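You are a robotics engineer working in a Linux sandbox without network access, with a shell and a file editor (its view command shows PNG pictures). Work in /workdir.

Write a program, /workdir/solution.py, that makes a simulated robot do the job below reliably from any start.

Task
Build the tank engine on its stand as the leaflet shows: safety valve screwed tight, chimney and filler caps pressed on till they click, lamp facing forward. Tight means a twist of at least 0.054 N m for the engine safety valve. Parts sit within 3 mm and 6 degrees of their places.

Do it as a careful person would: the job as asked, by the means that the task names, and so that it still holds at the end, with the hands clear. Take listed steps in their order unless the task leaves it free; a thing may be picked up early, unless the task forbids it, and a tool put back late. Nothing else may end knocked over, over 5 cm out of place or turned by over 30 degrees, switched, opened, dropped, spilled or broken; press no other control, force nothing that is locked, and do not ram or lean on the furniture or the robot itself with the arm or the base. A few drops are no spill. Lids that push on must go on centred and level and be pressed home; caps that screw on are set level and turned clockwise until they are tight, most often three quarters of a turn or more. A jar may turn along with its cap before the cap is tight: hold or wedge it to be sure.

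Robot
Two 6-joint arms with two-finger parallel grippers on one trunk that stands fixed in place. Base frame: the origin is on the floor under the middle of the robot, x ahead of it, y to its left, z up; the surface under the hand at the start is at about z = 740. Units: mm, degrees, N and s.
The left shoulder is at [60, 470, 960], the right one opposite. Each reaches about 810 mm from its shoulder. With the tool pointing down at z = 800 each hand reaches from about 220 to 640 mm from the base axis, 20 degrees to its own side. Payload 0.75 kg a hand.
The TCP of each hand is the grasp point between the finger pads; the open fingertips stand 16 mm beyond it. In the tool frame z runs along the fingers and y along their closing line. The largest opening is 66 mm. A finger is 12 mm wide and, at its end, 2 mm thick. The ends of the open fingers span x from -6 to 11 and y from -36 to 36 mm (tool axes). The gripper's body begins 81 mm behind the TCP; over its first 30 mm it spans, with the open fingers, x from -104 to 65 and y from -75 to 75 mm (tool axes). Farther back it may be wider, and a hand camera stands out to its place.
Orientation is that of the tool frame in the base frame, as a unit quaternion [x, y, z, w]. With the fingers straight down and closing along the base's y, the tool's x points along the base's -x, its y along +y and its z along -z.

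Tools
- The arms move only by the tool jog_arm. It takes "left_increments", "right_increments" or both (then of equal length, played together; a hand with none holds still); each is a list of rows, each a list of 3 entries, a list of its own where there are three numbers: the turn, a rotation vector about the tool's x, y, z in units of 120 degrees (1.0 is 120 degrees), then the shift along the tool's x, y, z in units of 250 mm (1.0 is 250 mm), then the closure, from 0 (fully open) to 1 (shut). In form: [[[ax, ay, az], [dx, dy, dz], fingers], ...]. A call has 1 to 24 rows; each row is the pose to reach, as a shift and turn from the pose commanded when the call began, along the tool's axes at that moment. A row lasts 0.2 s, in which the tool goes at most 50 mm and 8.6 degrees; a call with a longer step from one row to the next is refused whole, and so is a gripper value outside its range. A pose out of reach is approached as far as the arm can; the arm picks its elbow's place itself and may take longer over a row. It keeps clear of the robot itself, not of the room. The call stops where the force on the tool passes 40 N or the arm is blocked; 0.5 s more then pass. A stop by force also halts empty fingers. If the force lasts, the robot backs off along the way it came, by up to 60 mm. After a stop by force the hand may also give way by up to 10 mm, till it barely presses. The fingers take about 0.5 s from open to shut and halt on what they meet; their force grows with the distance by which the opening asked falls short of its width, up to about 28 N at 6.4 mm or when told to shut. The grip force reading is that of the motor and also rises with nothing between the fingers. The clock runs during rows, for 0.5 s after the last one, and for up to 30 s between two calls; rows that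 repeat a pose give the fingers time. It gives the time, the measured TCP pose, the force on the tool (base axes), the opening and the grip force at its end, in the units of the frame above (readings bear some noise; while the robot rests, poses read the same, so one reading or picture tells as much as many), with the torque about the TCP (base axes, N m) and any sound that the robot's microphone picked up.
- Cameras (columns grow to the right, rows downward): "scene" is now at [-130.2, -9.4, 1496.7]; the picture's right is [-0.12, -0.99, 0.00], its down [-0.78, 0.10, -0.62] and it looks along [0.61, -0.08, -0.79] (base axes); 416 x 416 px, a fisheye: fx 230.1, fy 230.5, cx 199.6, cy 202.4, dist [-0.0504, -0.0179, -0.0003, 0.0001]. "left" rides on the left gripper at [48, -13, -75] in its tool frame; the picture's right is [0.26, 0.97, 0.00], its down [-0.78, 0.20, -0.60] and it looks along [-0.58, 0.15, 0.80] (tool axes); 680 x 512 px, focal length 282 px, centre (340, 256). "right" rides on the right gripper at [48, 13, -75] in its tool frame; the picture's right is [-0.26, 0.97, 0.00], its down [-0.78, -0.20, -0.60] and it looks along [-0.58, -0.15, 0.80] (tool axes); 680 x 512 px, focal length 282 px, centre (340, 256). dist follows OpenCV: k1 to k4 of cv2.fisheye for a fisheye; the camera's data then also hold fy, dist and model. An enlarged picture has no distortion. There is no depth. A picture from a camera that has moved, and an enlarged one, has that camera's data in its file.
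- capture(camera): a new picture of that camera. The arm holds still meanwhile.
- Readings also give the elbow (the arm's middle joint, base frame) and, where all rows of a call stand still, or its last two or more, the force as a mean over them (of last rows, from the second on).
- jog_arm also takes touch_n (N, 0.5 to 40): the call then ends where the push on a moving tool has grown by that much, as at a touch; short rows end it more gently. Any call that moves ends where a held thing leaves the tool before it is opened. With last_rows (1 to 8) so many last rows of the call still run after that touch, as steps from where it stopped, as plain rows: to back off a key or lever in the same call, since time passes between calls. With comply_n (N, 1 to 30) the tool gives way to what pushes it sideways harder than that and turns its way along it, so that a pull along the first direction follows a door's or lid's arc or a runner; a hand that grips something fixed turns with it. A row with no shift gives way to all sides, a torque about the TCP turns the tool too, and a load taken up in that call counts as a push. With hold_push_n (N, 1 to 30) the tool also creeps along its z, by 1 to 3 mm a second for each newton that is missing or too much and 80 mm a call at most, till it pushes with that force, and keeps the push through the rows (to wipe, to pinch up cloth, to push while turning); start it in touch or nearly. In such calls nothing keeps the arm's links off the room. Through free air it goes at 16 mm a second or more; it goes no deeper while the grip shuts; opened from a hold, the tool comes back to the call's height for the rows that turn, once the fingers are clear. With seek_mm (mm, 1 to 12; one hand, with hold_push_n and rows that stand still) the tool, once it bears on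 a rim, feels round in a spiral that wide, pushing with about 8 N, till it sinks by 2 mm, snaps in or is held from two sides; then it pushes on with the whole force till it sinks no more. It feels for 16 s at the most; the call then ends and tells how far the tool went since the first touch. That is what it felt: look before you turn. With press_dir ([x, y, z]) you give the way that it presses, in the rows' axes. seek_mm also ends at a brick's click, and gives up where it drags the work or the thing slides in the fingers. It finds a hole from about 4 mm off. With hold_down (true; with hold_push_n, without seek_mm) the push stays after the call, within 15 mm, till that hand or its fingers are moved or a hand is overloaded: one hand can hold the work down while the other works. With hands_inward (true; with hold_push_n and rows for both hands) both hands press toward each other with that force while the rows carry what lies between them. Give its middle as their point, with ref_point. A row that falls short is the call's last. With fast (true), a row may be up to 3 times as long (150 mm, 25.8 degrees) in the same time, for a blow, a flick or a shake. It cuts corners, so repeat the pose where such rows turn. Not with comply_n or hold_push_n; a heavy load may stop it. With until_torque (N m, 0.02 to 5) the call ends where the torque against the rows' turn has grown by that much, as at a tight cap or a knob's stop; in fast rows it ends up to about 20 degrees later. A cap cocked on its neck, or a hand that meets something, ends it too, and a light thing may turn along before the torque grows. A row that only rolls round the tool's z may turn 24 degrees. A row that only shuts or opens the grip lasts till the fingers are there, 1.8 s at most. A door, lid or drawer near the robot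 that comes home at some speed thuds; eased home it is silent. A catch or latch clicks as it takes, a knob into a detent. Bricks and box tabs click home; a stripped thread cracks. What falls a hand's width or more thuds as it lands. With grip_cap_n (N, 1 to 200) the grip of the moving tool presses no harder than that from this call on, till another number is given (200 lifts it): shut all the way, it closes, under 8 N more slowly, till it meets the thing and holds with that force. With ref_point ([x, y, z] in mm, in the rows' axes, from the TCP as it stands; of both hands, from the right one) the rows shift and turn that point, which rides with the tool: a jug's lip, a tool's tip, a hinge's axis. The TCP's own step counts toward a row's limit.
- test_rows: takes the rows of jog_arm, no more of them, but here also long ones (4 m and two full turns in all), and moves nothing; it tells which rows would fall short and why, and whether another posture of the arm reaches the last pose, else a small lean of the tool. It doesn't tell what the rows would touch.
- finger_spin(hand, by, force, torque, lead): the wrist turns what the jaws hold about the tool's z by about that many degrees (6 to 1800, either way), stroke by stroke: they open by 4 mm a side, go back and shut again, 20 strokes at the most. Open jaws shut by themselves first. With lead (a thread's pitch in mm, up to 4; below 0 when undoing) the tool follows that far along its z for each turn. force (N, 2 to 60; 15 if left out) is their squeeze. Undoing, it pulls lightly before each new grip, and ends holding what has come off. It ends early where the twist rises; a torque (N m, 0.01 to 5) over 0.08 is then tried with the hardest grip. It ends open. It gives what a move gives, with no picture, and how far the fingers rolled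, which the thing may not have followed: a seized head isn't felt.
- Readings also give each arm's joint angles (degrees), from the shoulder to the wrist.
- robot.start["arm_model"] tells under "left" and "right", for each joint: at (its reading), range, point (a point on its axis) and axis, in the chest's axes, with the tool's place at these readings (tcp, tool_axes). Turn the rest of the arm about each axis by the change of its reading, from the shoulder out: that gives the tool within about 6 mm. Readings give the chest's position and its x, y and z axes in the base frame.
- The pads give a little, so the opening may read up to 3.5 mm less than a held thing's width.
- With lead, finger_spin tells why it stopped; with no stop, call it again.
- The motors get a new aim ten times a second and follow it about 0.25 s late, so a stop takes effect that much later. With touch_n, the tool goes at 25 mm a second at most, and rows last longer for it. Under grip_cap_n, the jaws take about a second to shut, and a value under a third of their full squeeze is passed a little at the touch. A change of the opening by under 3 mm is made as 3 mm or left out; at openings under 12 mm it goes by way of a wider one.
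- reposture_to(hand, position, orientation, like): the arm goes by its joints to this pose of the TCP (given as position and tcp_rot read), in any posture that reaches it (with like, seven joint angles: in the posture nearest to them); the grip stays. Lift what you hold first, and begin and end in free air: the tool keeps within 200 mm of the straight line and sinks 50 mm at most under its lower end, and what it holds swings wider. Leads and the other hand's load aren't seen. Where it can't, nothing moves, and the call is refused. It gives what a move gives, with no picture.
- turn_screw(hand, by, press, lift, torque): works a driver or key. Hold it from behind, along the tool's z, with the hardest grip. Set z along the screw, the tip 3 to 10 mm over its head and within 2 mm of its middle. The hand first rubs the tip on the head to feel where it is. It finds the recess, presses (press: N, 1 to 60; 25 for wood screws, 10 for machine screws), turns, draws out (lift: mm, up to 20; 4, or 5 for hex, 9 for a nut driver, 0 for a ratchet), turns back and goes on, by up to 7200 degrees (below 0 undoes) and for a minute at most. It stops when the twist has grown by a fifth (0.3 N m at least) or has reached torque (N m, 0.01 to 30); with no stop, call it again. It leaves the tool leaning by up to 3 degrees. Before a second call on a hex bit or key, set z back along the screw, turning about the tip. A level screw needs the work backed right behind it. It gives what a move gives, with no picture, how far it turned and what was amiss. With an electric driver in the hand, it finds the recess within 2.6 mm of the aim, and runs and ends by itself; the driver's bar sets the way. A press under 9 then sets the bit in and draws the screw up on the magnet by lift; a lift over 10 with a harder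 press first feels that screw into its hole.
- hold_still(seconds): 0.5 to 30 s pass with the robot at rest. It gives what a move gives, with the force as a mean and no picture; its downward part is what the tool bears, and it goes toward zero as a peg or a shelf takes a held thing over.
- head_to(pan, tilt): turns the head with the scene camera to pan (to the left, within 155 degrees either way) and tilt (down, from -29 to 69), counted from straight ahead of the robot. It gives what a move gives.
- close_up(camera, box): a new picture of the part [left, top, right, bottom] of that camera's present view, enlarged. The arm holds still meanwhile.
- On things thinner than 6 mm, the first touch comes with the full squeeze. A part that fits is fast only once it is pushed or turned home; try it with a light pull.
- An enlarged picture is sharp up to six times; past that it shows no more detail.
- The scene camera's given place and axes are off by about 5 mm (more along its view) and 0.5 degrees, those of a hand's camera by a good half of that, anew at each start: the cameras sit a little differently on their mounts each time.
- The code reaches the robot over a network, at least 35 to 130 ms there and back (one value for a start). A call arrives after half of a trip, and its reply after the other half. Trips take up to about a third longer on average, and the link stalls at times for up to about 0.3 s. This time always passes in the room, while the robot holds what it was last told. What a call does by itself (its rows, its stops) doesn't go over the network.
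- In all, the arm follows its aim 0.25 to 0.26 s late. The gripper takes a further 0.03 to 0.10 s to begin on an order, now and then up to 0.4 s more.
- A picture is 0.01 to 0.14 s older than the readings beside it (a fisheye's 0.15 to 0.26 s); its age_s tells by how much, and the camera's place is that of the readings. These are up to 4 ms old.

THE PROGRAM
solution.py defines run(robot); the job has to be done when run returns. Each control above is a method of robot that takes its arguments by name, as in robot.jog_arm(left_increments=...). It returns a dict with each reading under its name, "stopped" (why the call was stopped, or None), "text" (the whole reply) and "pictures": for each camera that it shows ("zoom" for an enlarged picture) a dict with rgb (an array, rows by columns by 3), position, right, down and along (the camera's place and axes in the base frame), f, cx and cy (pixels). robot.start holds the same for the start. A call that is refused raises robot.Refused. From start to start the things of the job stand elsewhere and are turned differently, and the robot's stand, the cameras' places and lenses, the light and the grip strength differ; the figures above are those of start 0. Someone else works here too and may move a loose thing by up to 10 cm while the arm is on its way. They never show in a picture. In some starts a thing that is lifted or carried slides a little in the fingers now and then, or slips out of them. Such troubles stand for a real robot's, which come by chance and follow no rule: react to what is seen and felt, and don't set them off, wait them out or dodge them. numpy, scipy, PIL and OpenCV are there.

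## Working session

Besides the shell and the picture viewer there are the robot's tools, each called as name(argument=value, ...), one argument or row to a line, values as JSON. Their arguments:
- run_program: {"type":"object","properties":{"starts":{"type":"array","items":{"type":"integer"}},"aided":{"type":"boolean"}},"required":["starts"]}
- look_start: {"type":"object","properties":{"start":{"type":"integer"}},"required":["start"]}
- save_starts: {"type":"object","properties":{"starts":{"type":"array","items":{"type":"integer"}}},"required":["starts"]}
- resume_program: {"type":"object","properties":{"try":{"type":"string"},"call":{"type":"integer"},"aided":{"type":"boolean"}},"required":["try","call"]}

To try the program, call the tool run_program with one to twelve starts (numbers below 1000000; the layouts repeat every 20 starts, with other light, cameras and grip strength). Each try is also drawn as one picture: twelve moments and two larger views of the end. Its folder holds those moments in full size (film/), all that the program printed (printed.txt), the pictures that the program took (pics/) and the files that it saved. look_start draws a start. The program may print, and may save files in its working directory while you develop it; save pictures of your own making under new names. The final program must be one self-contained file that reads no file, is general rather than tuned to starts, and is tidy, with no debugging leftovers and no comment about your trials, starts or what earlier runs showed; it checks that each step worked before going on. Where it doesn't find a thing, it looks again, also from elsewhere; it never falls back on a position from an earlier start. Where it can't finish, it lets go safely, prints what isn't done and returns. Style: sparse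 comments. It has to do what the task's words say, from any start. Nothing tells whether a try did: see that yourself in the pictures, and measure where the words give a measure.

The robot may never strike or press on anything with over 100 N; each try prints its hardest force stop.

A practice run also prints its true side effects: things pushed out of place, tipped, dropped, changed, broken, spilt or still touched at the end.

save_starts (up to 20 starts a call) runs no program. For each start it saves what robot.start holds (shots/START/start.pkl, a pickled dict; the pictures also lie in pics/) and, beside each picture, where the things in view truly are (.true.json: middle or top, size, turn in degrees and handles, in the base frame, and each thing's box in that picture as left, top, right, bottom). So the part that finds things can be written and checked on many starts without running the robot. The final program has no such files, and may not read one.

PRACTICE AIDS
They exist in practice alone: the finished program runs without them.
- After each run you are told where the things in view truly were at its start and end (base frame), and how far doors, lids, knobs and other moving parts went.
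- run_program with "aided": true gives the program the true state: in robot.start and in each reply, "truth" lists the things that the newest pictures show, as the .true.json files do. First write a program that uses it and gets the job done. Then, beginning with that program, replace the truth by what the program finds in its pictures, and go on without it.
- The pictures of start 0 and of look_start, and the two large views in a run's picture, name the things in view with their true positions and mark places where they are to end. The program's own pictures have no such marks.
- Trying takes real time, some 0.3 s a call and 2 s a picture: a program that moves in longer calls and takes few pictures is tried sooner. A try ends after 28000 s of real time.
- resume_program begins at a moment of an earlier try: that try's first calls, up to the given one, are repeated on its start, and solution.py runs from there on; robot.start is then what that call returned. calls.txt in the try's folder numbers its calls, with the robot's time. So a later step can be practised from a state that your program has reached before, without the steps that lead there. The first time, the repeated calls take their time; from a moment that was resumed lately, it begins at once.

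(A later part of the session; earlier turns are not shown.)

```bash
cd /workdir; cat src/a_base.py src/b_shape.py
```

```text
"""Builds the model tank engine on its stand, in the order of its leaflet."""
from collections import namedtuple
from functools import cache

import cv2
import numpy as np
from scipy.linalg import block_diag
from scipy.spatial import ConvexHull
from scipy.spatial.transform import Rotation

HANDS = ("left", "right")
UP = np.array([0.0, 0.0, 1.0])


# ---------------------------------------------------------------- frames

def rot(vector):
    """Rotation matrix (or a stack of them) of a rotation vector in degrees."""
    vector = np.array(vector, float)
    return Rotation.from_rotvec(vector.reshape(-1, 3), degrees=True).as_matrix().reshape(vector.shape + (3,))


def rotvec(matrix):
    return Rotation.from_matrix(matrix).as_rotvec(degrees=True)


def about(axis, angle):
    return rot(np.multiply.outer(angle, np.eye(3)["xyz".index(axis)]))


def frame(R=np.eye(3), p=(0, 0, 0)):
    R, p = np.asarray(R, float), np.asarray(p, float)
    T = np.zeros(np.broadcast_shapes(R.shape[:-2], p.shape[:-1]) + (4, 4))
    T[..., :3, :3], T[..., :3, 3], T[..., 3, 3] = R, p, 1
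    return T


def shift(x, y=None, z=None):
    return frame(p=x if y is None else (x, y, z))


def inv(T):
    R = np.swapaxes(T[..., :3, :3], -1, -2)
    return frame(R, -(R @ T[..., :3, 3:])[..., 0])


def apply(T, points):
    return np.asarray(points, float) @ T[:3, :3].T + T[:3, 3]


def unit(v):
    return v / np.maximum(norm(v), 1e-12)[..., None]


def norm(v):
    return np.sqrt(np.sum(np.square(v), -1))


def angle(a, b):
    return np.degrees(np.arccos(np.clip(np.sum(unit(a) * unit(b), -1), -1, 1)))


def swing(a, b):
    """The smallest rotation that takes direction a to b."""
    axis = np.cross(a, b)
    if norm(axis) < 1e-9:
        axis = np.cross(a, np.eye(3)[np.argmin(np.abs(a))])
    return rot(unit(axis) * angle(a, b))


def turned(T, R, point):
    return frame(R, point - R @ point) @ T


def heading(T):
    return np.degrees(np.arctan2(T[1, 0], T[0, 0]))


# ---------------------------------------------------------------- arm kinematics

SHOULDER = {"left": np.array([60, 470, 960.1]), "right": np.array([60, -470, 960.1])}
MIRROR = {"left": np.array([-1, 1, 1, -1, 1, -1]), "right": np.ones(6)}
ELBOW_OFFSET, LINK, WRIST = 59.5, 300.0, 199.7
UPPER_ARM = np.hypot(ELBOW_OFFSET, LINK)
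BEND = np.degrees(np.arctan2(ELBOW_OFFSET, LINK))
Q_LOW = np.array([-120, -60, 30, -150, 14, -170])
Q_HIGH = np.array([120, 66, 155, 150, 121, 170])
DOWN = np.diag([-1.0, 1.0, -1.0])


def chain(hand, q):
    """Tool pose, joint axes and points on them."""
    q = np.asarray(q, float)
    R = np.broadcast_to(np.eye(3), q.shape[:-1] + (3, 3))
    p = np.broadcast_to(SHOULDER[hand], q.shape[:-1] + (3,))
    links = {1: (ELBOW_OFFSET, 0, LINK), 2: (0, 0, LINK), 5: (0, 0, WRIST)}
    axes, points = [], []
    for j, axis in enumerate("zyyzyz"):
        axes.append(R[..., "xyz".index(axis)])
        points.append(p)
        R = R @ about(axis, q[..., j])
        p = p + R @ np.array(links.get(j, (0, 0, 0)), float)
    return frame(R, p), np.stack(axes, -2), np.stack(points, -2)


def forward(hand, q):
    return chain(hand, q)[0]


def jacobian(hand, q):
    """Shift (mm) and turn (degrees) of the tool for a degree of each joint."""
    T, axes, points = chain(hand, q)
    return np.vstack([np.radians(np.cross(axes, T[:3, 3] - points)).T, axes.T])


def joints_for(hand, T):
    """Joint angles for a tool pose, elbow up; out of reach the elbow is straight."""
    w = T[..., :3, 3] - WRIST * T[..., :3, 2] - SHOULDER[hand]
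    q1 = np.degrees(np.arctan2(w[..., 1], w[..., 0]))
    bend = np.arccos(np.clip((np.sum(w * w, -1) - UPPER_ARM ** 2 - LINK ** 2) / (2 * UPPER_ARM * LINK), -1, 1))
    lean = np.arctan2(np.hypot(w[..., 0], w[..., 1]), w[..., 2])
    q2 = np.degrees(lean - np.arctan2(LINK * np.sin(bend), UPPER_ARM + LINK * np.cos(bend))) - BEND
    q3 = np.degrees(bend) + BEND
    M = np.swapaxes(about("z", q1) @ about("y", q2 + q3), -1, -2) @ T[..., :3, :3]
    q4 = np.arctan2(M[..., 1, 2], M[..., 0, 2])
    q5 = np.arccos(np.clip(M[..., 2, 2], -1, 1))
    q6 = np.arctan2(M[..., 2, 1], -M[..., 2, 0])
    return np.stack([q1, q2, q3, np.degrees(q4), np.degrees(q5), np.degrees(q6)], -1)


def joint_room(q):
    """Degrees to the nearest end of the comfortable joint range."""
    return np.minimum(q - Q_LOW, Q_HIGH - q).min(-1)


def camera_mount(hand):
    side = 1 if hand == "right" else -1
    return frame(about("z", 15 * side) @ about("y", -36.65) @ about("z", 90), (48.2, 13.0 * side, -74.6 - 0.5 * side))
from a_base import *


# ---------------------------------------------------------------- shapes made of convex pieces

def box(x0, x1, y0, y1, z0, z1):
    return np.array([(x, y, z) for x in (x0, x1) for y in (y0, y1) for z in (z0, z1)], float)


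def lathe(profile, at=(0, 0, 0), axis="z", sides=28):
    """Corners of a body of revolution; the profile lists (radius, place along the axis)."""
    a = 2 * np.pi * np.arange(sides) / sides
    grow = 1 + (np.pi / sides) ** 2 / 6 if sides > 8 else 1
    p = np.array([(grow * r * np.cos(t), grow * r * np.sin(t), h) for r, h in profile for t in (a if r else [0])])
    return np.roll(p, {"z": 0, "x": 1, "y": 2}[axis], 1) + at


def prism(outline, lo, hi, axis="y"):
    """Corners of an outline drawn out along an axis."""
    return np.array([np.insert(np.array(p, float), "xyz".index(axis), h) for p in outline for h in (lo, hi)])


class Shape:
    """A union of convex pieces, each given by its corners and its paint."""

    def __init__(self, pieces, bevel=0.0):
        self.corners = np.vstack([corners for corners, _ in pieces])
        self.paints, self.bevel = np.array([paint for _, paint in pieces]), bevel
        self.planes, self.balls, self.triangles = [], [], []
        ends, sides, owner, first = [], [], [], 0
        for k, (corners, _) in enumerate(pieces):
            hull = ConvexHull(corners)
            normals = hull.equations[:, :3]
            self.planes.append(np.unique(hull.equations.round(5) + 0.0, axis=0))
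            middle = (corners.min(0) + corners.max(0)) / 2
            self.balls.append(np.r_[middle, norm(corners - middle).max()])
            self.triangles.append((corners[hull.simplices], normals))
            for c in range(3):
                other = hull.neighbors[:, c]
                keep = (other > np.arange(len(other))) & (np.sum(normals * normals[other], 1) < 0.99999)
                ends.append(np.delete(hull.simplices[keep], c, 1) + first)
                sides.append(np.stack([normals[keep], normals[other[keep]]], 1))
                owner.append(np.full(keep.sum(), k))
            first += len(corners)
        self.balls = np.array(self.balls)
        faces = [len(planes) for planes in self.planes]
        self.first_face = np.cumsum(faces) - faces
        self.face_paints, self.face_normals = np.repeat(self.paints, faces), np.vstack(self.planes)[:, :3]
        self.low, self.high = self.corners.min(0), self.corners.max(0)
        self.middle = (self.low + self.high) / 2
        self.radius = norm(self.corners - self.middle).max()
        ends, sides, owner = np.vstack(ends), np.vstack(sides), np.concatenate(owner)
        count = np.ceil(norm(self.corners[ends[:, 0]] - self.corners[ends[:, 1]]) / 12).astype(int)
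        edge = np.repeat(np.arange(len(ends)), count)
        nth = np.arange(len(edge)) - np.repeat(np.cumsum(count) - count, count)
        self.ends, self.sides, self.owner = ends[edge], sides[edge], owner[edge]
        self.span = np.stack([nth, nth + 1], 1) / count[edge, None]
        self.sharp = np.sum(self.sides[:, 0] * self.sides[:, 1], 1) < 0.6
        a, b = self.corners[self.ends[:, 0]], self.corners[self.ends[:, 1]]
        self.segments = a[:, None] + (b - a)[:, None] * self.span[:, :, None]
        self.inset = -bevel * self.sides.sum(1) * (self.sharp & (norm(b - a) > 6))[:, None]
        self._skins = {}

    def depth(self, points, within=1e3):
        """Distance of points from the shape, below 0 inside; never too large."""
        out = np.full(len(points), float(within))
        for planes, ball in zip(self.planes, self.balls):
            near = np.flatnonzero(np.sum((points - ball[:3]) ** 2, 1) < (ball[3] + within) ** 2)
            if len(near):
                out[near] = np.minimum(out[near], (planes[:, :3] @ points[near].T + planes[:, 3:]).max(0))
        return out

    def cast(self, eye, points):
        """How far along the rays from eye to points (1 at the point) the shape is met, and the face met."""
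        rays = points - eye
        hit, face = np.full(len(points), np.inf), np.full(len(points), -1)
        to = self.balls[:, :3] - eye
        along = to @ unit(rays).T
        near = np.sum(to * to, 1)[:, None] - np.maximum(along, 0) ** 2 < self.balls[:, 3:] ** 2
        for k in np.flatnonzero(near.any(1)):
            i = np.flatnonzero(near[k])
            planes = self.planes[k]
            gap = planes[:, :3] @ eye + planes[:, 3]
            closing = -(planes[:, :3] / np.abs(gap + 1e-9)[:, None]) @ rays[i].T
            front = np.flatnonzero(gap > 0)
            if len(front):
                last = closing[front].argmin(0)
                rate = closing[front[last], np.arange(len(i))]
                good = (rate > np.maximum(-closing[gap <= 0].min(0), 1 / hit[i]))
                hit[i[good]], face[i[good]] = 1 / rate[good], self.first_face[k] + front[last[good]]
        return hit, face

    def skin(self, count):
        """About so many even points of the outside, with their normals, pieces and the area of each."""
        if count not in self._skins:
            corners = np.vstack([t for t, _ in self.triangles])
            normals = np.vstack([n for _, n in self.triangles])
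            piece = np.concatenate([np.full(len(n), k) for k, (_, n) in enumerate(self.triangles)])
            area = np.cumsum(norm(np.cross(corners[:, 1] - corners[:, 0], corners[:, 2] - corners[:, 0])) / 2)
            k = np.arange(count) + 0.5
            i = np.searchsorted(area, k / count * area[-1])
            u = (k[:, None] * [0.7548777, 0.5698403]) % 1
            u = np.where(u.sum(1, keepdims=True) > 1, 1 - u, u)
            p = corners[i, 0] + np.einsum("nk,nkj->nj", u, corners[i, 1:] - corners[i, :1])
            out = self.depth(p + 0.05 * normals[i], 1) > 0
            self._skins[count] = p[out], normals[i][out], piece[i][out], area[-1] / count
        return self._skins[count]


class Body:
    """Anything with a pose: a part, a tool or a camera. It rides on its carrier, if it has one."""

    def __init__(self, kind, shape, local, carrier=None):
        self.kind, self.shape, self.local, self.carrier = kind, shape, local, carrier
        self.rivals = []

    @property
    def T(self):
        return self.carrier.T @ self.local if self.carrier else self.local

    @T.setter
    def T(self, T):
        self.local = inv(self.carrier.T) @ T if self.carrier else T

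    @property
    def middle(self):
        return apply(self.T, self.shape.middle) if self.shape else self.T[:3, 3]

    def at(self, T):
        return Body(self.kind, self.shape, T)

    def rides_on(self, other):
        return self is other or (self.carrier is not None and self.carrier.rides_on(other))


def first_hit(eye, points, bodies):
    """How far along the rays from eye to points a body is met, and its paint there."""
    hit, paint = np.full(len(points), np.inf), np.full(len(points), -1)
    rays = unit(points - eye)
    for body in bodies:
        to = body.middle - eye
        i = np.flatnonzero(to @ to - np.maximum(rays @ to, 0) ** 2 < body.shape.radius ** 2)
        if len(i):
            back = inv(body.T)
            t, face = body.shape.cast(apply(back, eye), apply(back, points[i]))
            nearer = t < hit[i]
            hit[i[nearer]], paint[i[nearer]] = t[nearer], body.shape.face_paints[face[nearer]]
    return hit, paint


def in_sight(eye, points, bodies, slack=0.4):
    return first_hit(eye, points, bodies)[0] > 1 - slack / norm(points - eye)
```

```bash
cd /workdir; cat src/c_models.py src/d_vision.py
```

```text
from b_shape import *


# ---------------------------------------------------------------- the kit: x forward, y left, z up from a part's foot

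WOOD, BOARD, SLATE, PAPER, YELLOW, GREEN, BLACK, RED, BLUE, BRASS, COPPER, STEEL, WHITE, CREAM, SPOKES = range(15)
SIDES = (1, -1)
FOOTPLATE_PINS = [(111.0, 0), (88.0, 0), (70.0, 0), (47.0, 0), (-42.0, 0), (91.0, 36.0), (75.0, 36.0), (-77.5, 0)] + [
    (x, s * y) for s in SIDES for x, y in ((33.0, 34.5), (-32.0, 34.5), (-77.5, 35.0), (-110.5, 18.0))]


def bench():
    pieces = [(box(-380.0, 380.0, -110.0, 200.0, -9.0, 0), BOARD), (box(-140.0, 140.0, -42.0, 42.0, 0, 8.0), SLATE),
              (lathe([(10.0, 0), (10.0, 8.8)], (90.0, -80.0, 0)), WOOD)]
    for s in SIDES:
        pieces += [(box(-112.0, 112.0, s * 23.0, s * 28.7, 8.0, 16.0), STEEL),
                   (box(s * 110.0, s * 122.0, -15.0, 15.0, 8.0, 33.8), WOOD)]
        for x, way in ((45.0, 1), (45.0, -1), (-45.0, 1), (-45.0, -1)):
            wedge = [(x + way * 6.8, 16.0), (x + way * 21.0, 16.0), (x + way * 21.0, 24.0), (x + way * 17.8, 24.0)]
            pieces.append((prism(wedge, s * 22.8, s * 28.9), YELLOW))
    for x in (230.0, 315.0):
        for y in (119.0, 171.0):
            pieces.append((box(x - 21.0, x + 21.0, y - 3.0, y + 3.0, 0, 3.0), WOOD))
            for s in SIDES:
                wedge = [(x + s * 6.8, 3.0), (x + s * 21.0, 3.0), (x + s * 21.0, 11.1), (x + s * 17.8, 11.1)]
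                pieces.append((prism(wedge, y - 3.0, y + 3.0), WOOD))
    return pieces


def table():
    return [(box(-625, 625, -560, 240, -39, -9), WOOD)]


def leaflet():
    return [(prism([(0, 0), (150, 274), (210, 0)], -210.5, 210.5), PAPER)]


def wheelset():
    pieces = [(lathe([(3.5, -20.0), (3.5, 20.0)], axis="y", sides=12), STEEL)]
    for s in SIDES:
        pieces += [(lathe([(21.0, s * 20.0), (21.0, s * 21.3)], axis="y", sides=36), STEEL),
                   (lathe([(19.0, s * 21.3), (19.0, s * 28.4)], axis="y", sides=36), STEEL),
                   (lathe([(15.9, s * 28.4), (15.9, s * 28.4 + s / 5)], axis="y"), SPOKES)]
    return pieces


def chassis():
    pieces = [(box(36.0, 120.0, -46.0, 46.0, -2.8, 0), BLACK), (box(-120.0, -26.0, -46.0, 46.0, -2.8, 0), BLACK)]
    for s in SIDES:
        y = s * 16.0, s * 19.0
        pieces += [(box(-26.0, 36.0, s * 16.0, s * 46.0, -2.8, 0), BLACK),
                   (box(s * 116.0, s * 120.0, -45.0, 45.0, -27.0, -2.8), RED),
                   (lathe([(3.9, s * 120.0), (3.9, s * 127.0)], (0, 0, -15.0), "x", 12), BLACK),
                   (lathe([(9.0, s * 127.0), (9.0, s * 128.5)], (0, 0, -15.0), "x", 20), STEEL),
                   (prism([(-41.5, -2.8), (41.5, -2.8), (41.5, -32), (39, -35.0), (-39, -35.0), (-41.5, -32)], *y), BLACK),
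                   (lathe([(8.5, 72.2), (8.5, 99.7)], (0, s * 32.0, -17.0), "x", 16), GREEN)]
        pieces += [(prism([(e * 48.5, -2.8), (e * 116.0, -2.8), (e * 116.0, -18), (e * 72, -35.0), (e * 51, -35.0),
                           (e * 48.5, -32)], *y), BLACK) for e in SIDES]
    return pieces + [(lathe([(2.5, 0), (2.5, 5.3), (1.4, 7.1)], (x, y, 0), sides=12), STEEL) for x, y in FOOTPLATE_PINS]


def toolbox():
    return [(box(-15.0, 15.0, -7.5, 7.5, 0, 15.6), RED), (box(-15.5, 15.5, -8.0, 8.0, 15.6, 17.6), BLACK)]


def tank():
    badge = lathe([(1, -10.7), (1, 10.7)], axis="y", sides=20) * [9.7, 1, 6.0] + [0, 0, 14.8]
    return [(box(-52.5, 52.5, -10.5, 10.5, 0, 29.0), GREEN), (badge, RED),
            (lathe([(3.85, 29.0), (3.85, 34.4), (3.1, 36.0)], (40.0, 0, 0), sides=16), BRASS)]


def lamp():
    return [(lathe([(7.0, 0), (7.0, 19.0)], sides=20), WHITE), (lathe([(7.0, 19.0), (4.0, 22.0)], sides=20), WHITE),
            (lathe([(4.0, 22.0), (4.0, 25.0)], sides=16), WHITE),
            (lathe([(4.9, 5), (4.9, 8.0), (2.5, 9.2)], (0, 0, 13.0), "x", 16), BRASS)]


def smokebox():
    return [(box(-17.5, 17.5, -18.0, 18.0, 0, 8.0), BLACK), (box(-17.5, 17.5, -16.0, 16.0, 8.0, 20), BLACK),
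            (lathe([(24.0, -18.0), (24.0, 18.0)], (0, 0, 36.0), "x", 36), BLACK),
            (lathe([(19.7, 18.0), (19.7, 19.8), (8, 22.2)], (0, 0, 36.0), "x"), BLACK),
            (box(21, 23.2, -1.0, 1.0, 36.0, 45.0), STEEL),
            (lathe([(12.0, 55), (12.0, 61.0)], sides=24), BLACK),
            (lathe([(4.8, 61.0), (4.8, 69.2), (3.8, 71.0)], sides=16), COPPER)]


def boiler():
    pieces = [(lathe([(21.0, -57.0), (21.0, 57.0)], (0, 0, 36.0), "x", 36), GREEN),
              (box(36.0, 52.0, -15.0, 15.0, 0, 22), BLACK), (box(-56.9, -33.0, -15.0, 15.0, 0, 22), BLACK),
              (lathe([(11.0, 52), (11.0, 58.0)], (37.0, 0, 0), sides=24), GREEN),
              (lathe([(4.0, 58.0), (4.0, 65.2), (2.9, 67.0)], (37.0, 0, 0), sides=16), COPPER),
              (lathe([(13.0, 51), (13.0, 58.0)], (3.0, 0, 0), sides=24), GREEN),
              (lathe([(6.5, 58.0), (6.5, 65.2), (5.4, 67.0)], (3.0, 0, 0), sides=16), COPPER),
              (lathe([(8.0, 55), (8.0, 65.5)], (-33.0, 0, 0), sides=20), COPPER)]
    return pieces + [(lathe([(21.3, x - 1.6), (21.3, x + 1.6)], (0, 0, 36.0), "x", 36), BRASS)
                     for x in (-54.5, -16.5, 19.5, 54.5)]


def valve():
    return [(lathe([(2.9, -6.8), (3.5, -6.0), (3.5, 0)], sides=16), BRASS),
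            (lathe([(8.66, 0), (8.66, 5.0)], sides=6), BRASS),
            (lathe([(6.5, 5.0), (8.0, 7.0), (8.0, 21.0), (6.7, 22.2)], sides=24), BRASS),
            (lathe([(5.5, 22.2), (5.5, 23.8)], sides=16), STEEL)]


def sand_dome():
    return [(lathe([(10.95, 0), (10.95, 0.8), (10.4, 3.0)]), GREEN),
            (lathe([(10.4, 3.0), (10.4, 13.0), (9.65, 15.6), (7.4, 18.1), (4.0, 19.7)]), GREEN),
            (lathe([(4.0, 19.7), (4.0, 21.7), (0, 22.6)], sides=16), BRASS)]


def steam_dome():
    return [(lathe([(13.4, 0), (13.4, 0.5), (12.45, 3.0)]), BRASS),
            (lathe([(12.45, 3.0), (12.45, 17.0), (11.85, 21.0), (9.2, 24.2), (4.7, 26.3), (0, 27.0)]), BRASS)]


def bunker():
    return [(box(-9.25, 9.25, -30.0, 30.0, 0, 36.0), GREEN), (box(-7, 7, -28, 28, 36.0, 39), BLACK)]


def gas_tank():
    return [(lathe([(12.0, 0), (12.75, 0.8), (12.75, 38.0), (8.5, 43.0)]), BLUE),
            (lathe([(2.8, 43.0), (2.8, 48.9)], sides=12), BLUE)]


def cab():
    pieces = []
    for s in SIDES:
        y = s * 41.5, s * 44.0
        pieces += [(box(s * 20.0, s * 22.5, -44.0, 44.0, 0, 84.0), GREEN), (box(-20.0, 20.0, *y, 0, 41.8), GREEN),
                   (box(-20.0, 20.0, *y, 76.0, 84.0), GREEN), (box(-20.0, 20.0, s * 28.0, s * 41.5, 0, 5.2), BLACK),
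                   (box(-14.5, 14.5, s * 41.5, s * 45.0, 41.8, 42.8), BRASS)]
        for e in SIDES:
            pieces += [(box(e * 14.5, e * 20.0, *y, 41.8, 76.0), GREEN),
                       (lathe([(10.1, s * 19.6), (10.1, s * 22.9)], (0, e * 27.0, 66.0), "x", 20), BRASS)]
    return pieces


def roof():
    arch = [(y, 6.2 + 1.3 + 7.2 * (1 - (y / 48.0) ** 2)) for y in np.linspace(-48.0, 48.0, 11)]
    return [(prism(arch + [(-48.0, 6.2), (48.0, 6.2)], -26.5, 26.5, "x"), CREAM),
            (box(-8.9, 8.9, -8.9, 8.9, 14, 24.8), BLACK), (box(-18, 18, -40, 40, 0, 6.2), BLACK)]


def cap():
    return [(lathe([(7.5, 0), (7.5, 10.4), (6.5, 12.2)], sides=24), BRASS),
            (lathe([(6.5, 12.2), (6.5, 12.2 + 1 / 8)], sides=24), BRASS)]


def chimney():
    return [(lathe([(12.0, 0), (12.0, 0.7), (7.75, 6.6)]), BLACK), (lathe([(7.75, 6.6), (7.75, 37.8)], sides=24), BLACK),
            (lathe([(7.75, 37.8), (10.8, 42.6), (10.8, 45.5)]), COPPER), (lathe([(8.95, 45.5), (8.95, 48.0)]), COPPER)]


def finger():
    """The finger on the tool's +y side, shut."""
    blade = np.vstack([box(-2.2, 7.8, 0.05, 1.45, 17.0, 17.0), box(-23.8, 20.1, 6.0, 29.5, -45.5, -45.5)])
    base = [(-23.8, -45.5), (20.1, -45.5), (19.0, -57.5), (19.0, -80), (-6.1, -80), (-25.1, -53.5)]
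    return [(blade, BLACK), (lathe([(8.8, 6.7), (8.8, 25.3)], (18.5, 0, -49.8), "y", 24), BLACK),
            (prism(base, 6.3, 25.3), BLACK)]


def palm():
    return [(box(-27, 37, -77.5, 77.5, -108, -77), BLACK), (box(35, 72, -30, 30, -100, -63.5), BLACK),
            (prism([(-25, -108), (-25, -135), (-68, -147), (-108, -128), (-98, -102)], -28, 28), BLACK),
            (box(-34, 34, -34, 34, -235, -108), BLACK)]


def shroud():
    """More than all that a hand may hide."""
    return [(np.vstack([box(-20, 25, -50, 50, 30, 30), box(-45, 85, -95, 95, -150, -60)]), BLACK),
            (box(-130, 50, -50, 50, -250, -80), BLACK)]


def limb():
    return [(lathe([(50, -45), (50, LINK + 45)], sides=8), BLACK)]


MODELS = {"wheelset": wheelset, "chassis": chassis, "toolbox": toolbox, "tank": tank, "lamp": lamp,
          "smokebox": smokebox, "boiler": boiler, "valve": valve, "sand dome": sand_dome, "steam dome": steam_dome,
          "bunker": bunker, "gas tank": gas_tank, "cab": cab, "roof": roof, "cap": cap, "chimney": chimney,
          "bench": bench, "table": table, "leaflet": leaflet, "finger": finger, "palm": palm,
          "shroud": shroud, "limb": limb}
SHAPES = {kind: Shape(model(), 0 if kind == "finger" else 0.15) for kind, model in MODELS.items()}
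SHAPES["board"], SHAPES["fixtures"] = Shape(bench()[:1]), Shape(bench()[1:])
SHAPES["other finger"] = Shape([(corners * [1, -1, 1], paint) for corners, paint in finger()])

# Large and telling parts come first: what they explain can't be taken for a small one.
KIT = {"chassis": 1, "cab": 1, "boiler": 1, "tank": 2, "roof": 1, "smokebox": 1, "bunker": 1, "gas tank": 1, "wheelset": 2,
       "chimney": 1, "steam dome": 1, "toolbox": 1, "sand dome": 1, "valve": 1, "lamp": 1, "cap": 2}
ROUND = ("gas tank", "chimney", "steam dome", "sand dome", "valve", "cap")
TWO_WAY = ("toolbox", "bunker", "cab", "roof")
from c_models import *


# ---------------------------------------------------------------- pictures

TONE_AXES = np.array([[0.3, 0.5, 0.2], [1.5, -1.5, 0], [0.75, 0.75, -1.5]], np.float32)
BOARD_RGB, TABLE_RGB = np.float32([150, 156, 138]), np.float32([208, 178, 127])
# Each paint is a mixture of Gaussians in tone: weight, mean and the lower triangle of the covariance's root.
PAINTS = {
    WOOD: [(0.88, 5.25, 0.21, 0.54, 0.13, -0.01, 0.04, -0.02, 0.03, 0.05),
           (0.12, 4.59, 0.3, 0.69, 0.22, 0, 0.04, 0.01, 0.05, 0.07)],
    BOARD: [(0.97, 5.1, -0.05, 0.14, 0.13, 0, 0.02, 0, 0, 0.03),
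            (0.03, 4.36, -0.04, 0.15, 0.35, -0.01, 0.04, 0.01, 0.01, 0.04)],
    SLATE: [(1, 4.98, -0.03, -0.02, 0.21, 0.01, 0.03, 0, 0.01, 0.04)],
    PAPER: [(1, 5.4, 0.03, 0.08, 0.18, 0, 0.04, 0, 0.02, 0.05)],
    YELLOW: [(1, 4.88, 0.34, 1.78, 0.24, -0.04, 0.04, 0.02, 0.04, 0.2)],
    GREEN: [(0.67, 4.46, -0.76, 0.19, 0.27, 0.03, 0.19, -0.03, 0, 0.05),
            (0.33, 4.18, -0.51, 0.36, 0.25, 0.05, 0.19, 0.07, 0.07, 0.09)],
    BLACK: [(0.58, 4.34, 0.02, 0.05, 0.32, 0, 0.03, -0.01, 0, 0.04),
            (0.27, 3.82, 0.01, 0.13, 0.29, 0.03, 0.07, 0.02, 0.03, 0.06),
            (0.15, 3.94, 0.16, 0.34, 0.24, 0.03, 0.07, 0.05, 0.1, 0.07)],
    RED: [(0.88, 4.06, 1.27, 0.85, 0.15, 0.03, 0.28, 0.02, 0.14, 0.05),
          (0.12, 4.51, 0.97, 0.71, 0.41, -0.21, 0.3, -0.23, 0.16, 0.06)],
    BLUE: [(1, 4.47, -0.61, -0.96, 0.19, -0.02, 0.13, 0, 0.11, 0.05)],
    BRASS: [(0.65, 4.93, 0.26, 1.14, 0.17, 0.01, 0.05, -0.04, 0.03, 0.07),
            (0.19, 5.36, 0.13, 0.68, 0.19, -0.06, 0.05, -0.22, 0.15, 0.12),
            (0.16, 4.73, 0.43, 1.45, 0.17, 0, 0.06, 0.02, 0.08, 0.08)],
    COPPER: [(0.76, 4.85, 0.57, 0.89, 0.24, -0.08, 0.09, -0.12, 0.08, 0.07),
             (0.24, 4.38, 0.52, 0.98, 0.23, -0.03, 0.16, 0, 0.03, 0.13)],
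    STEEL: [(0.73, 5.03, 0, 0.05, 0.35, 0.01, 0.03, 0, 0.03, 0.06),
            (0.27, 4.87, 0.06, 0.26, 0.15, 0.03, 0.1, 0.04, 0.14, 0.06)],
    WHITE: [(0.89, 5.19, 0.04, 0.16, 0.25, -0.01, 0.03, -0.04, 0.01, 0.04),
            (0.11, 4.97, 0.09, 0.26, 0.16, 0.01, 0.04, 0, 0.04, 0.04)],
    CREAM: [(1, 5.41, 0.05, 0.17, 0.11, 0, 0.03, -0.01, 0.01, 0.04)],
    SPOKES: [(0.78, 4.06, 1.12, 0.76, 0.25, -0.05, 0.23, -0.02, 0.13, 0.06),
             (0.22, 3.79, 0.63, 0.51, 0.2, 0.01, 0.36, 0.01, 0.22, 0.08)],
}


def tone(rgb):
    """Log brightness and two opponent colours."""
    return np.log(rgb + np.float32(16)) @ TONE_AXES.T


def paint_table():
    """For each paint and each of 64^3 colours, how well they agree, from 0 to 1."""
    tones = tone(np.indices((64, 64, 64), np.float32).reshape(3, -1).T * 4 + 2)
    density = np.zeros((len(PAINTS), len(tones)), np.float32)
    for paint, mixture in PAINTS.items():
        for weight, *numbers in mixture:
            root = np.zeros((3, 3))
            root[np.tril_indices(3)] = numbers[3:]
            far = np.sum(((tones - numbers[:3]) @ np.linalg.inv(root).T) ** 2, 1)
            density[paint] += weight / np.linalg.det(root) * (1 + far / 12) ** -7.5
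    density /= density + 0.08 * density.max(0) + 1
    return density


PAINT_TABLE = paint_table()


def shade(rgb):
    r, g, b = np.moveaxis(np.minimum(rgb, 255).astype(np.int32) >> 2, -1, 0)
    return r << 12 | g << 6 | b


def paint_chance(rgb, paint):
    return np.where(paint < 0, 0.5, PAINT_TABLE[paint, shade(rgb)])


class Camera(Body):
    def __init__(self, local, carrier=None):
        super().__init__("camera", None, local, carrier)
        self.balance = np.ones(3, np.float32)


class View:
    """A pinhole picture, the camera that took it and what else stood in its way."""

    def __init__(self, rgb, f, centre, camera, screens=()):
        self.levels, self.f, self.centre = [rgb], f, np.array(centre, float)
        self.camera, self.screens = camera, list(screens)
        self.size = np.array(rgb.shape[1::-1])

    @property
    def eye(self):
        return self.camera.T[:3, 3]

    def project(self, points):
        T = self.camera.T
        c = (points - T[:3, 3]) @ T[:3, :3]
        return c[..., :2] / np.maximum(c[..., 2:], 1e-3) * self.f + self.centre

    def rays(self, uv):
        flat = (np.asarray(uv, float) - self.centre) / self.f
        return unit(np.insert(flat, 2, 1, -1) @ self.camera.T[:3, :3].T)

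    def holds(self, uv, margin=2):
        return np.all((uv > margin) & (uv < self.size - margin), -1)

    def colours(self, uv, step=1.0):
        """Colours at a grid of pixels that lie about a step apart."""
        level = int(np.clip(np.log2(step * 1.2), 0, 4))
        while len(self.levels) <= level:
            self.levels.append(cv2.pyrDown(self.levels[-1]))
        at = ((uv - 0.5) / 2 ** level).astype(np.float32).reshape(len(uv), -1, 2)
        rgb = cv2.remap(self.levels[level], at, None, cv2.INTER_LINEAR, borderMode=cv2.BORDER_REPLICATE)
        return rgb.reshape(uv.shape[:-1] + (3,)) * self.camera.balance


# ---------------------------------------------------------------- fitting bodies to the edges in pictures

class Outline:
    """Even samples of the edges that a body shows to a camera."""

    def __init__(self, body, view, others, count):
        shape, T = body.shape, body.T
        eye = apply(inv(T), view.eye)
        start, run = shape.segments[:, 0], shape.segments[:, 1] - shape.segments[:, 0]
        facing = np.einsum("nkj,nj->nk", shape.sides, eye - start) > 0
        k = np.flatnonzero(np.where(shape.sharp, facing.any(1), facing[:, 0] != facing[:, 1]))
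        k = k[view.holds(view.project(apply(T, start[k] + run[k] / 2)))]
        ray = start[k] - eye
        length = np.cumsum(norm(np.cross(run[k], ray)) / np.sum(ray * ray, 1))
        total = length[-1] if len(k) else 0
        count = min(count, int(total * view.f / 2))
        place = (np.arange(count) + 0.5) / max(count, 1) * total
        i = np.searchsorted(length, place)
        k, share = k[i], 1 - (length[i] - place) / np.diff(length, prepend=0)[i]
        points = start[k] + run[k] * share[:, None] + shape.inset[k]
        across = unit(np.cross(run[k], points - eye))
        across *= np.where(np.einsum("nkj,nj->n", shape.sides[k], across) < 0, -1, 1)[:, None]
        distance = norm(points - eye)
        both = points - shape.inset[k] + across * np.array([-0.1, 0.1])[:, None, None]
        hit, face = (x.reshape(2, -1) for x in shape.cast(eye, both.reshape(-1, 3)))
        paints = np.where(face < 0, -1, shape.face_paints[face])
        behind = (hit[1] - 1) * distance
        flush = np.sum(shape.face_normals[face[0]] * shape.face_normals[face[1]], 1) > 0.75
        seam = flush & (paints[0] == paints[1]) & (behind < 1.5)
        keep = np.flatnonzero((behind > -1) & (face[0] >= 0) & ~seam)
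        points = apply(T, points[keep])
        hit, paint = first_hit(view.eye, apply(T, both[1, keep]), others)
        beyond = (hit - 1) * distance[keep]
        outer = np.where(beyond < behind[keep], paint, paints[1, keep])
        clear = (beyond > -1) & view.holds(view.project(points), 3)
        keep = keep[clear]
        self.body, self.view, self.segment, self.share = body, view, k[keep], share[keep]
        self.points, self.across, self.distance = points[clear], across[keep] @ T[:3, :3].T, distance[keep]
        self.inner, self.outer = paints[0, keep], outer[clear]
        self.spacing = total / max(count, 1) * self.distance

    def search(self, reach):
        """Looks across each sample for the three likeliest edges: their offsets (mm) and weights."""
        view, n = self.view, len(self.points)
        uv = view.project(self.points)
        sideways = view.project(self.points + 0.1 * self.across) * 10 - uv * 10
        tangent = unit(np.cross(self.across, self.points - view.eye))
        lengthways = view.project(self.points + 0.1 * tangent) * 10 - uv * 10
        self.pixel = 1 / norm(sideways)
        self.step = step = np.maximum(reach * self.distance / np.median(self.distance) / 10, 0.7 * self.pixel)
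        grid = (uv[:, None, None] + np.arange(-14, 15)[:, None] * (sideways * step[:, None])[:, None, None]
                + np.array([-1.5, 0, 1.5])[:, None, None] * (lengthways * step[:, None])[:, None, None])
        rgb = view.colours(grid, np.median(step / self.pixel))
        mean = (rgb[:, 0] + rgb[:, 1] + rgb[:, 2]) / 3
        line = mean @ TONE_AXES.T
        slope = norm(line[:, 4:] + 2 * line[:, 3:-1] - 2 * line[:, 1:-3] - line[:, :-4]) / 3
        skew = norm((rgb[:, 2, 3:-3] - rgb[:, 0, 3:-3]) @ TONE_AXES.T) * 0.8
        before, here, after = slope[:, :-2], slope[:, 1:-1], slope[:, 2:]
        faint = 0.055 * (line[:, :-6, 0] + line[:, 6:, 0] + 40)
        weight = (here > before) * (here >= after) * here ** 2 / (here ** 2 + faint ** 2)
        weight *= (here ** 2 / (here ** 2 + skew ** 2 + 1e-9)) ** 2 * view.holds(grid[:, 1, 3:-3])
        own = paint_chance(mean, self.inner[:, None])
        weight *= (0.2 + 0.8 * own[:, :-6]) * (1 - 0.7 * own[:, 6:] * (self.inner != self.outer)[:, None])
        best = np.arange(n)[:, None], np.argsort(-weight, 1)[:, :3]
        fine = (before - after)[best] / np.minimum(2 * (before - 2 * here + after)[best], -1e-9)
        self.offsets, self.weights = (best[1] - 11 + np.clip(fine, -1, 1)) * step[:, None], weight[best]
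        self.noise = np.hypot(0.1, np.maximum(0.4 * self.pixel, 0.3 * step))
        return self

    def match(self, moved, blur):
        """The likely offset of each sample's edge, and the belief in it, once the samples have moved."""
        width = np.maximum(blur * self.step, 1.3 * self.noise)
        chance = self.weights * np.exp(-0.5 * ((self.offsets - moved[:, None]) / width[:, None]) ** 2)
        total = chance.sum(1)
        return np.sum(chance * self.offsets, 1) / (total + 1e-12), total / (total + 0.06)

    def lever(self, body):
        """How far the samples move across for a shift (mm) and a turn (degrees) of a body."""
        sign = self.body.rides_on(body) - self.view.camera.rides_on(body)
        return sign * np.hstack([self.across, np.radians(np.cross(self.points - body.middle, self.across))])


def leeway(shift_mm, turn_deg, axes=np.eye(3)):
    """Covariance of a pose, from spreads along some axes."""
    basis = np.kron(np.eye(2), axes)
    return basis @ np.diag(np.r_[np.broadcast_to(shift_mm, 3), np.broadcast_to(turn_deg, 3)] ** 2.0) @ basis.T


def offset(body, T):
    """Shift of a body's middle, and its turn, from another pose of it."""
    return np.r_[body.middle - body.at(T).middle, rotvec(body.T[:3, :3] @ T[:3, :3].T)]


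def nudge(body, change):
    body.T = shift(change[:3]) @ turned(body.T, rot(change[3:]), body.middle)


def outlines(views, seen, others, reach, count):
    found = []
    for view in views:
        for body in seen:
            screens = [b for b in (*seen, *others, *view.screens) if b is not body]
            line = Outline(body, view, screens, count)
            if len(line.points) > 5:
                found.append(line.search(reach))
    return found


def fit(views, seen, free, others=(), reaches=(4, 2, 1), count=260, homes=None):
    """Moves the free bodies, each within its leeway, till the edges of the seen ones lie on those in the views.

    Returns the covariance of each free body's pose."""
    bodies = list(free)
    homes = {body: body.local for body in bodies} | (homes or {})
    prior = block_diag(*[np.linalg.inv(free[body]) for body in bodies])
    normal = prior
    for reach in reaches:
        lines = outlines(views, seen, others, reach, count)
        levers = [np.hstack([line.lever(body) for body in bodies]) for line in lines]
        away = np.concatenate([offset(b, b.carrier.T @ homes[b] if b.carrier else homes[b]) for b in bodies])
        change = np.zeros(len(prior))
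        for blur in (5, 3.5, 2.5, 1.7, 1.2, 0.8, 0.8):
            normal, pull = prior.copy(), -prior @ away
            for line, lever in zip(lines, levers):
                offsets, belief = line.match(lever @ change, blur)
                weight = belief * np.minimum(line.spacing / 3, 1) / (line.noise ** 2 + (0.5 * blur * line.step) ** 2)
                normal += lever.T * weight @ lever
                pull += lever.T * weight @ offsets
            change = np.linalg.solve(normal, pull)
        for k, body in enumerate(bodies):
            nudge(body, change[6 * k:6 * k + 6])
    spread = np.linalg.inv(normal)
    return {body: spread[6 * k:6 * k + 6, 6 * k:6 * k + 6] for k, body in enumerate(bodies)}


Evidence = namedtuple("Evidence", "total match share")


def evidence(views, body, others):
    """How much speaks for a body at its pose, how well it matches (0 to 1) and how much of it is in sight."""
    points, normals, piece, area = body.shape.skin(1500)
    points, normals, paints = apply(body.T, points), normals @ body.T[:3, :3].T, body.shape.paints[piece]
    total, painted, edged, share = 0.0, np.zeros(2), np.zeros(2), 0.0
    for view in views:
        screens = [b for b in (*others, *view.screens) if b is not body]
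        facing = np.sum(normals * unit(view.eye - points), 1)
        i = np.flatnonzero(facing > 0.15)
        i = i[in_sight(view.eye, points[i], [body])]
        hit, behind = first_hit(view.eye, points[i], screens)
        uv = view.project(points[i])
        weight = facing[i] * area * (hit > 1 - 1.5 / norm(points[i] - view.eye)) * view.holds(uv)
        share = max(share, weight.sum() / (facing[i].sum() * area + 1e-9))
        if weight.sum() == 0:
            continue
        rgb = view.colours(uv[:, None])[:, 0]
        own = paint_chance(rgb, paints[i])
        rare = (np.bincount(paints[i], facing[i]) / facing[i].sum() + 0.03)[paints[i]] ** -0.5
        total += weight * rare @ (own - 0.5 * paint_chance(rgb, behind) - 0.35) / 3
        painted += weight @ own, weight.sum()
        for line in outlines([view], [body], screens, 1.2, 300):
            belief = line.match(np.zeros(len(line.points)), 1.0)[1]
            total += line.spacing @ (belief - 0.4)
            edged += line.spacing @ belief, line.spacing.sum()
    return Evidence(total, np.sqrt(painted[0] * edged[0] / (painted[1] * edged[1] + 1e-9)), share)
```

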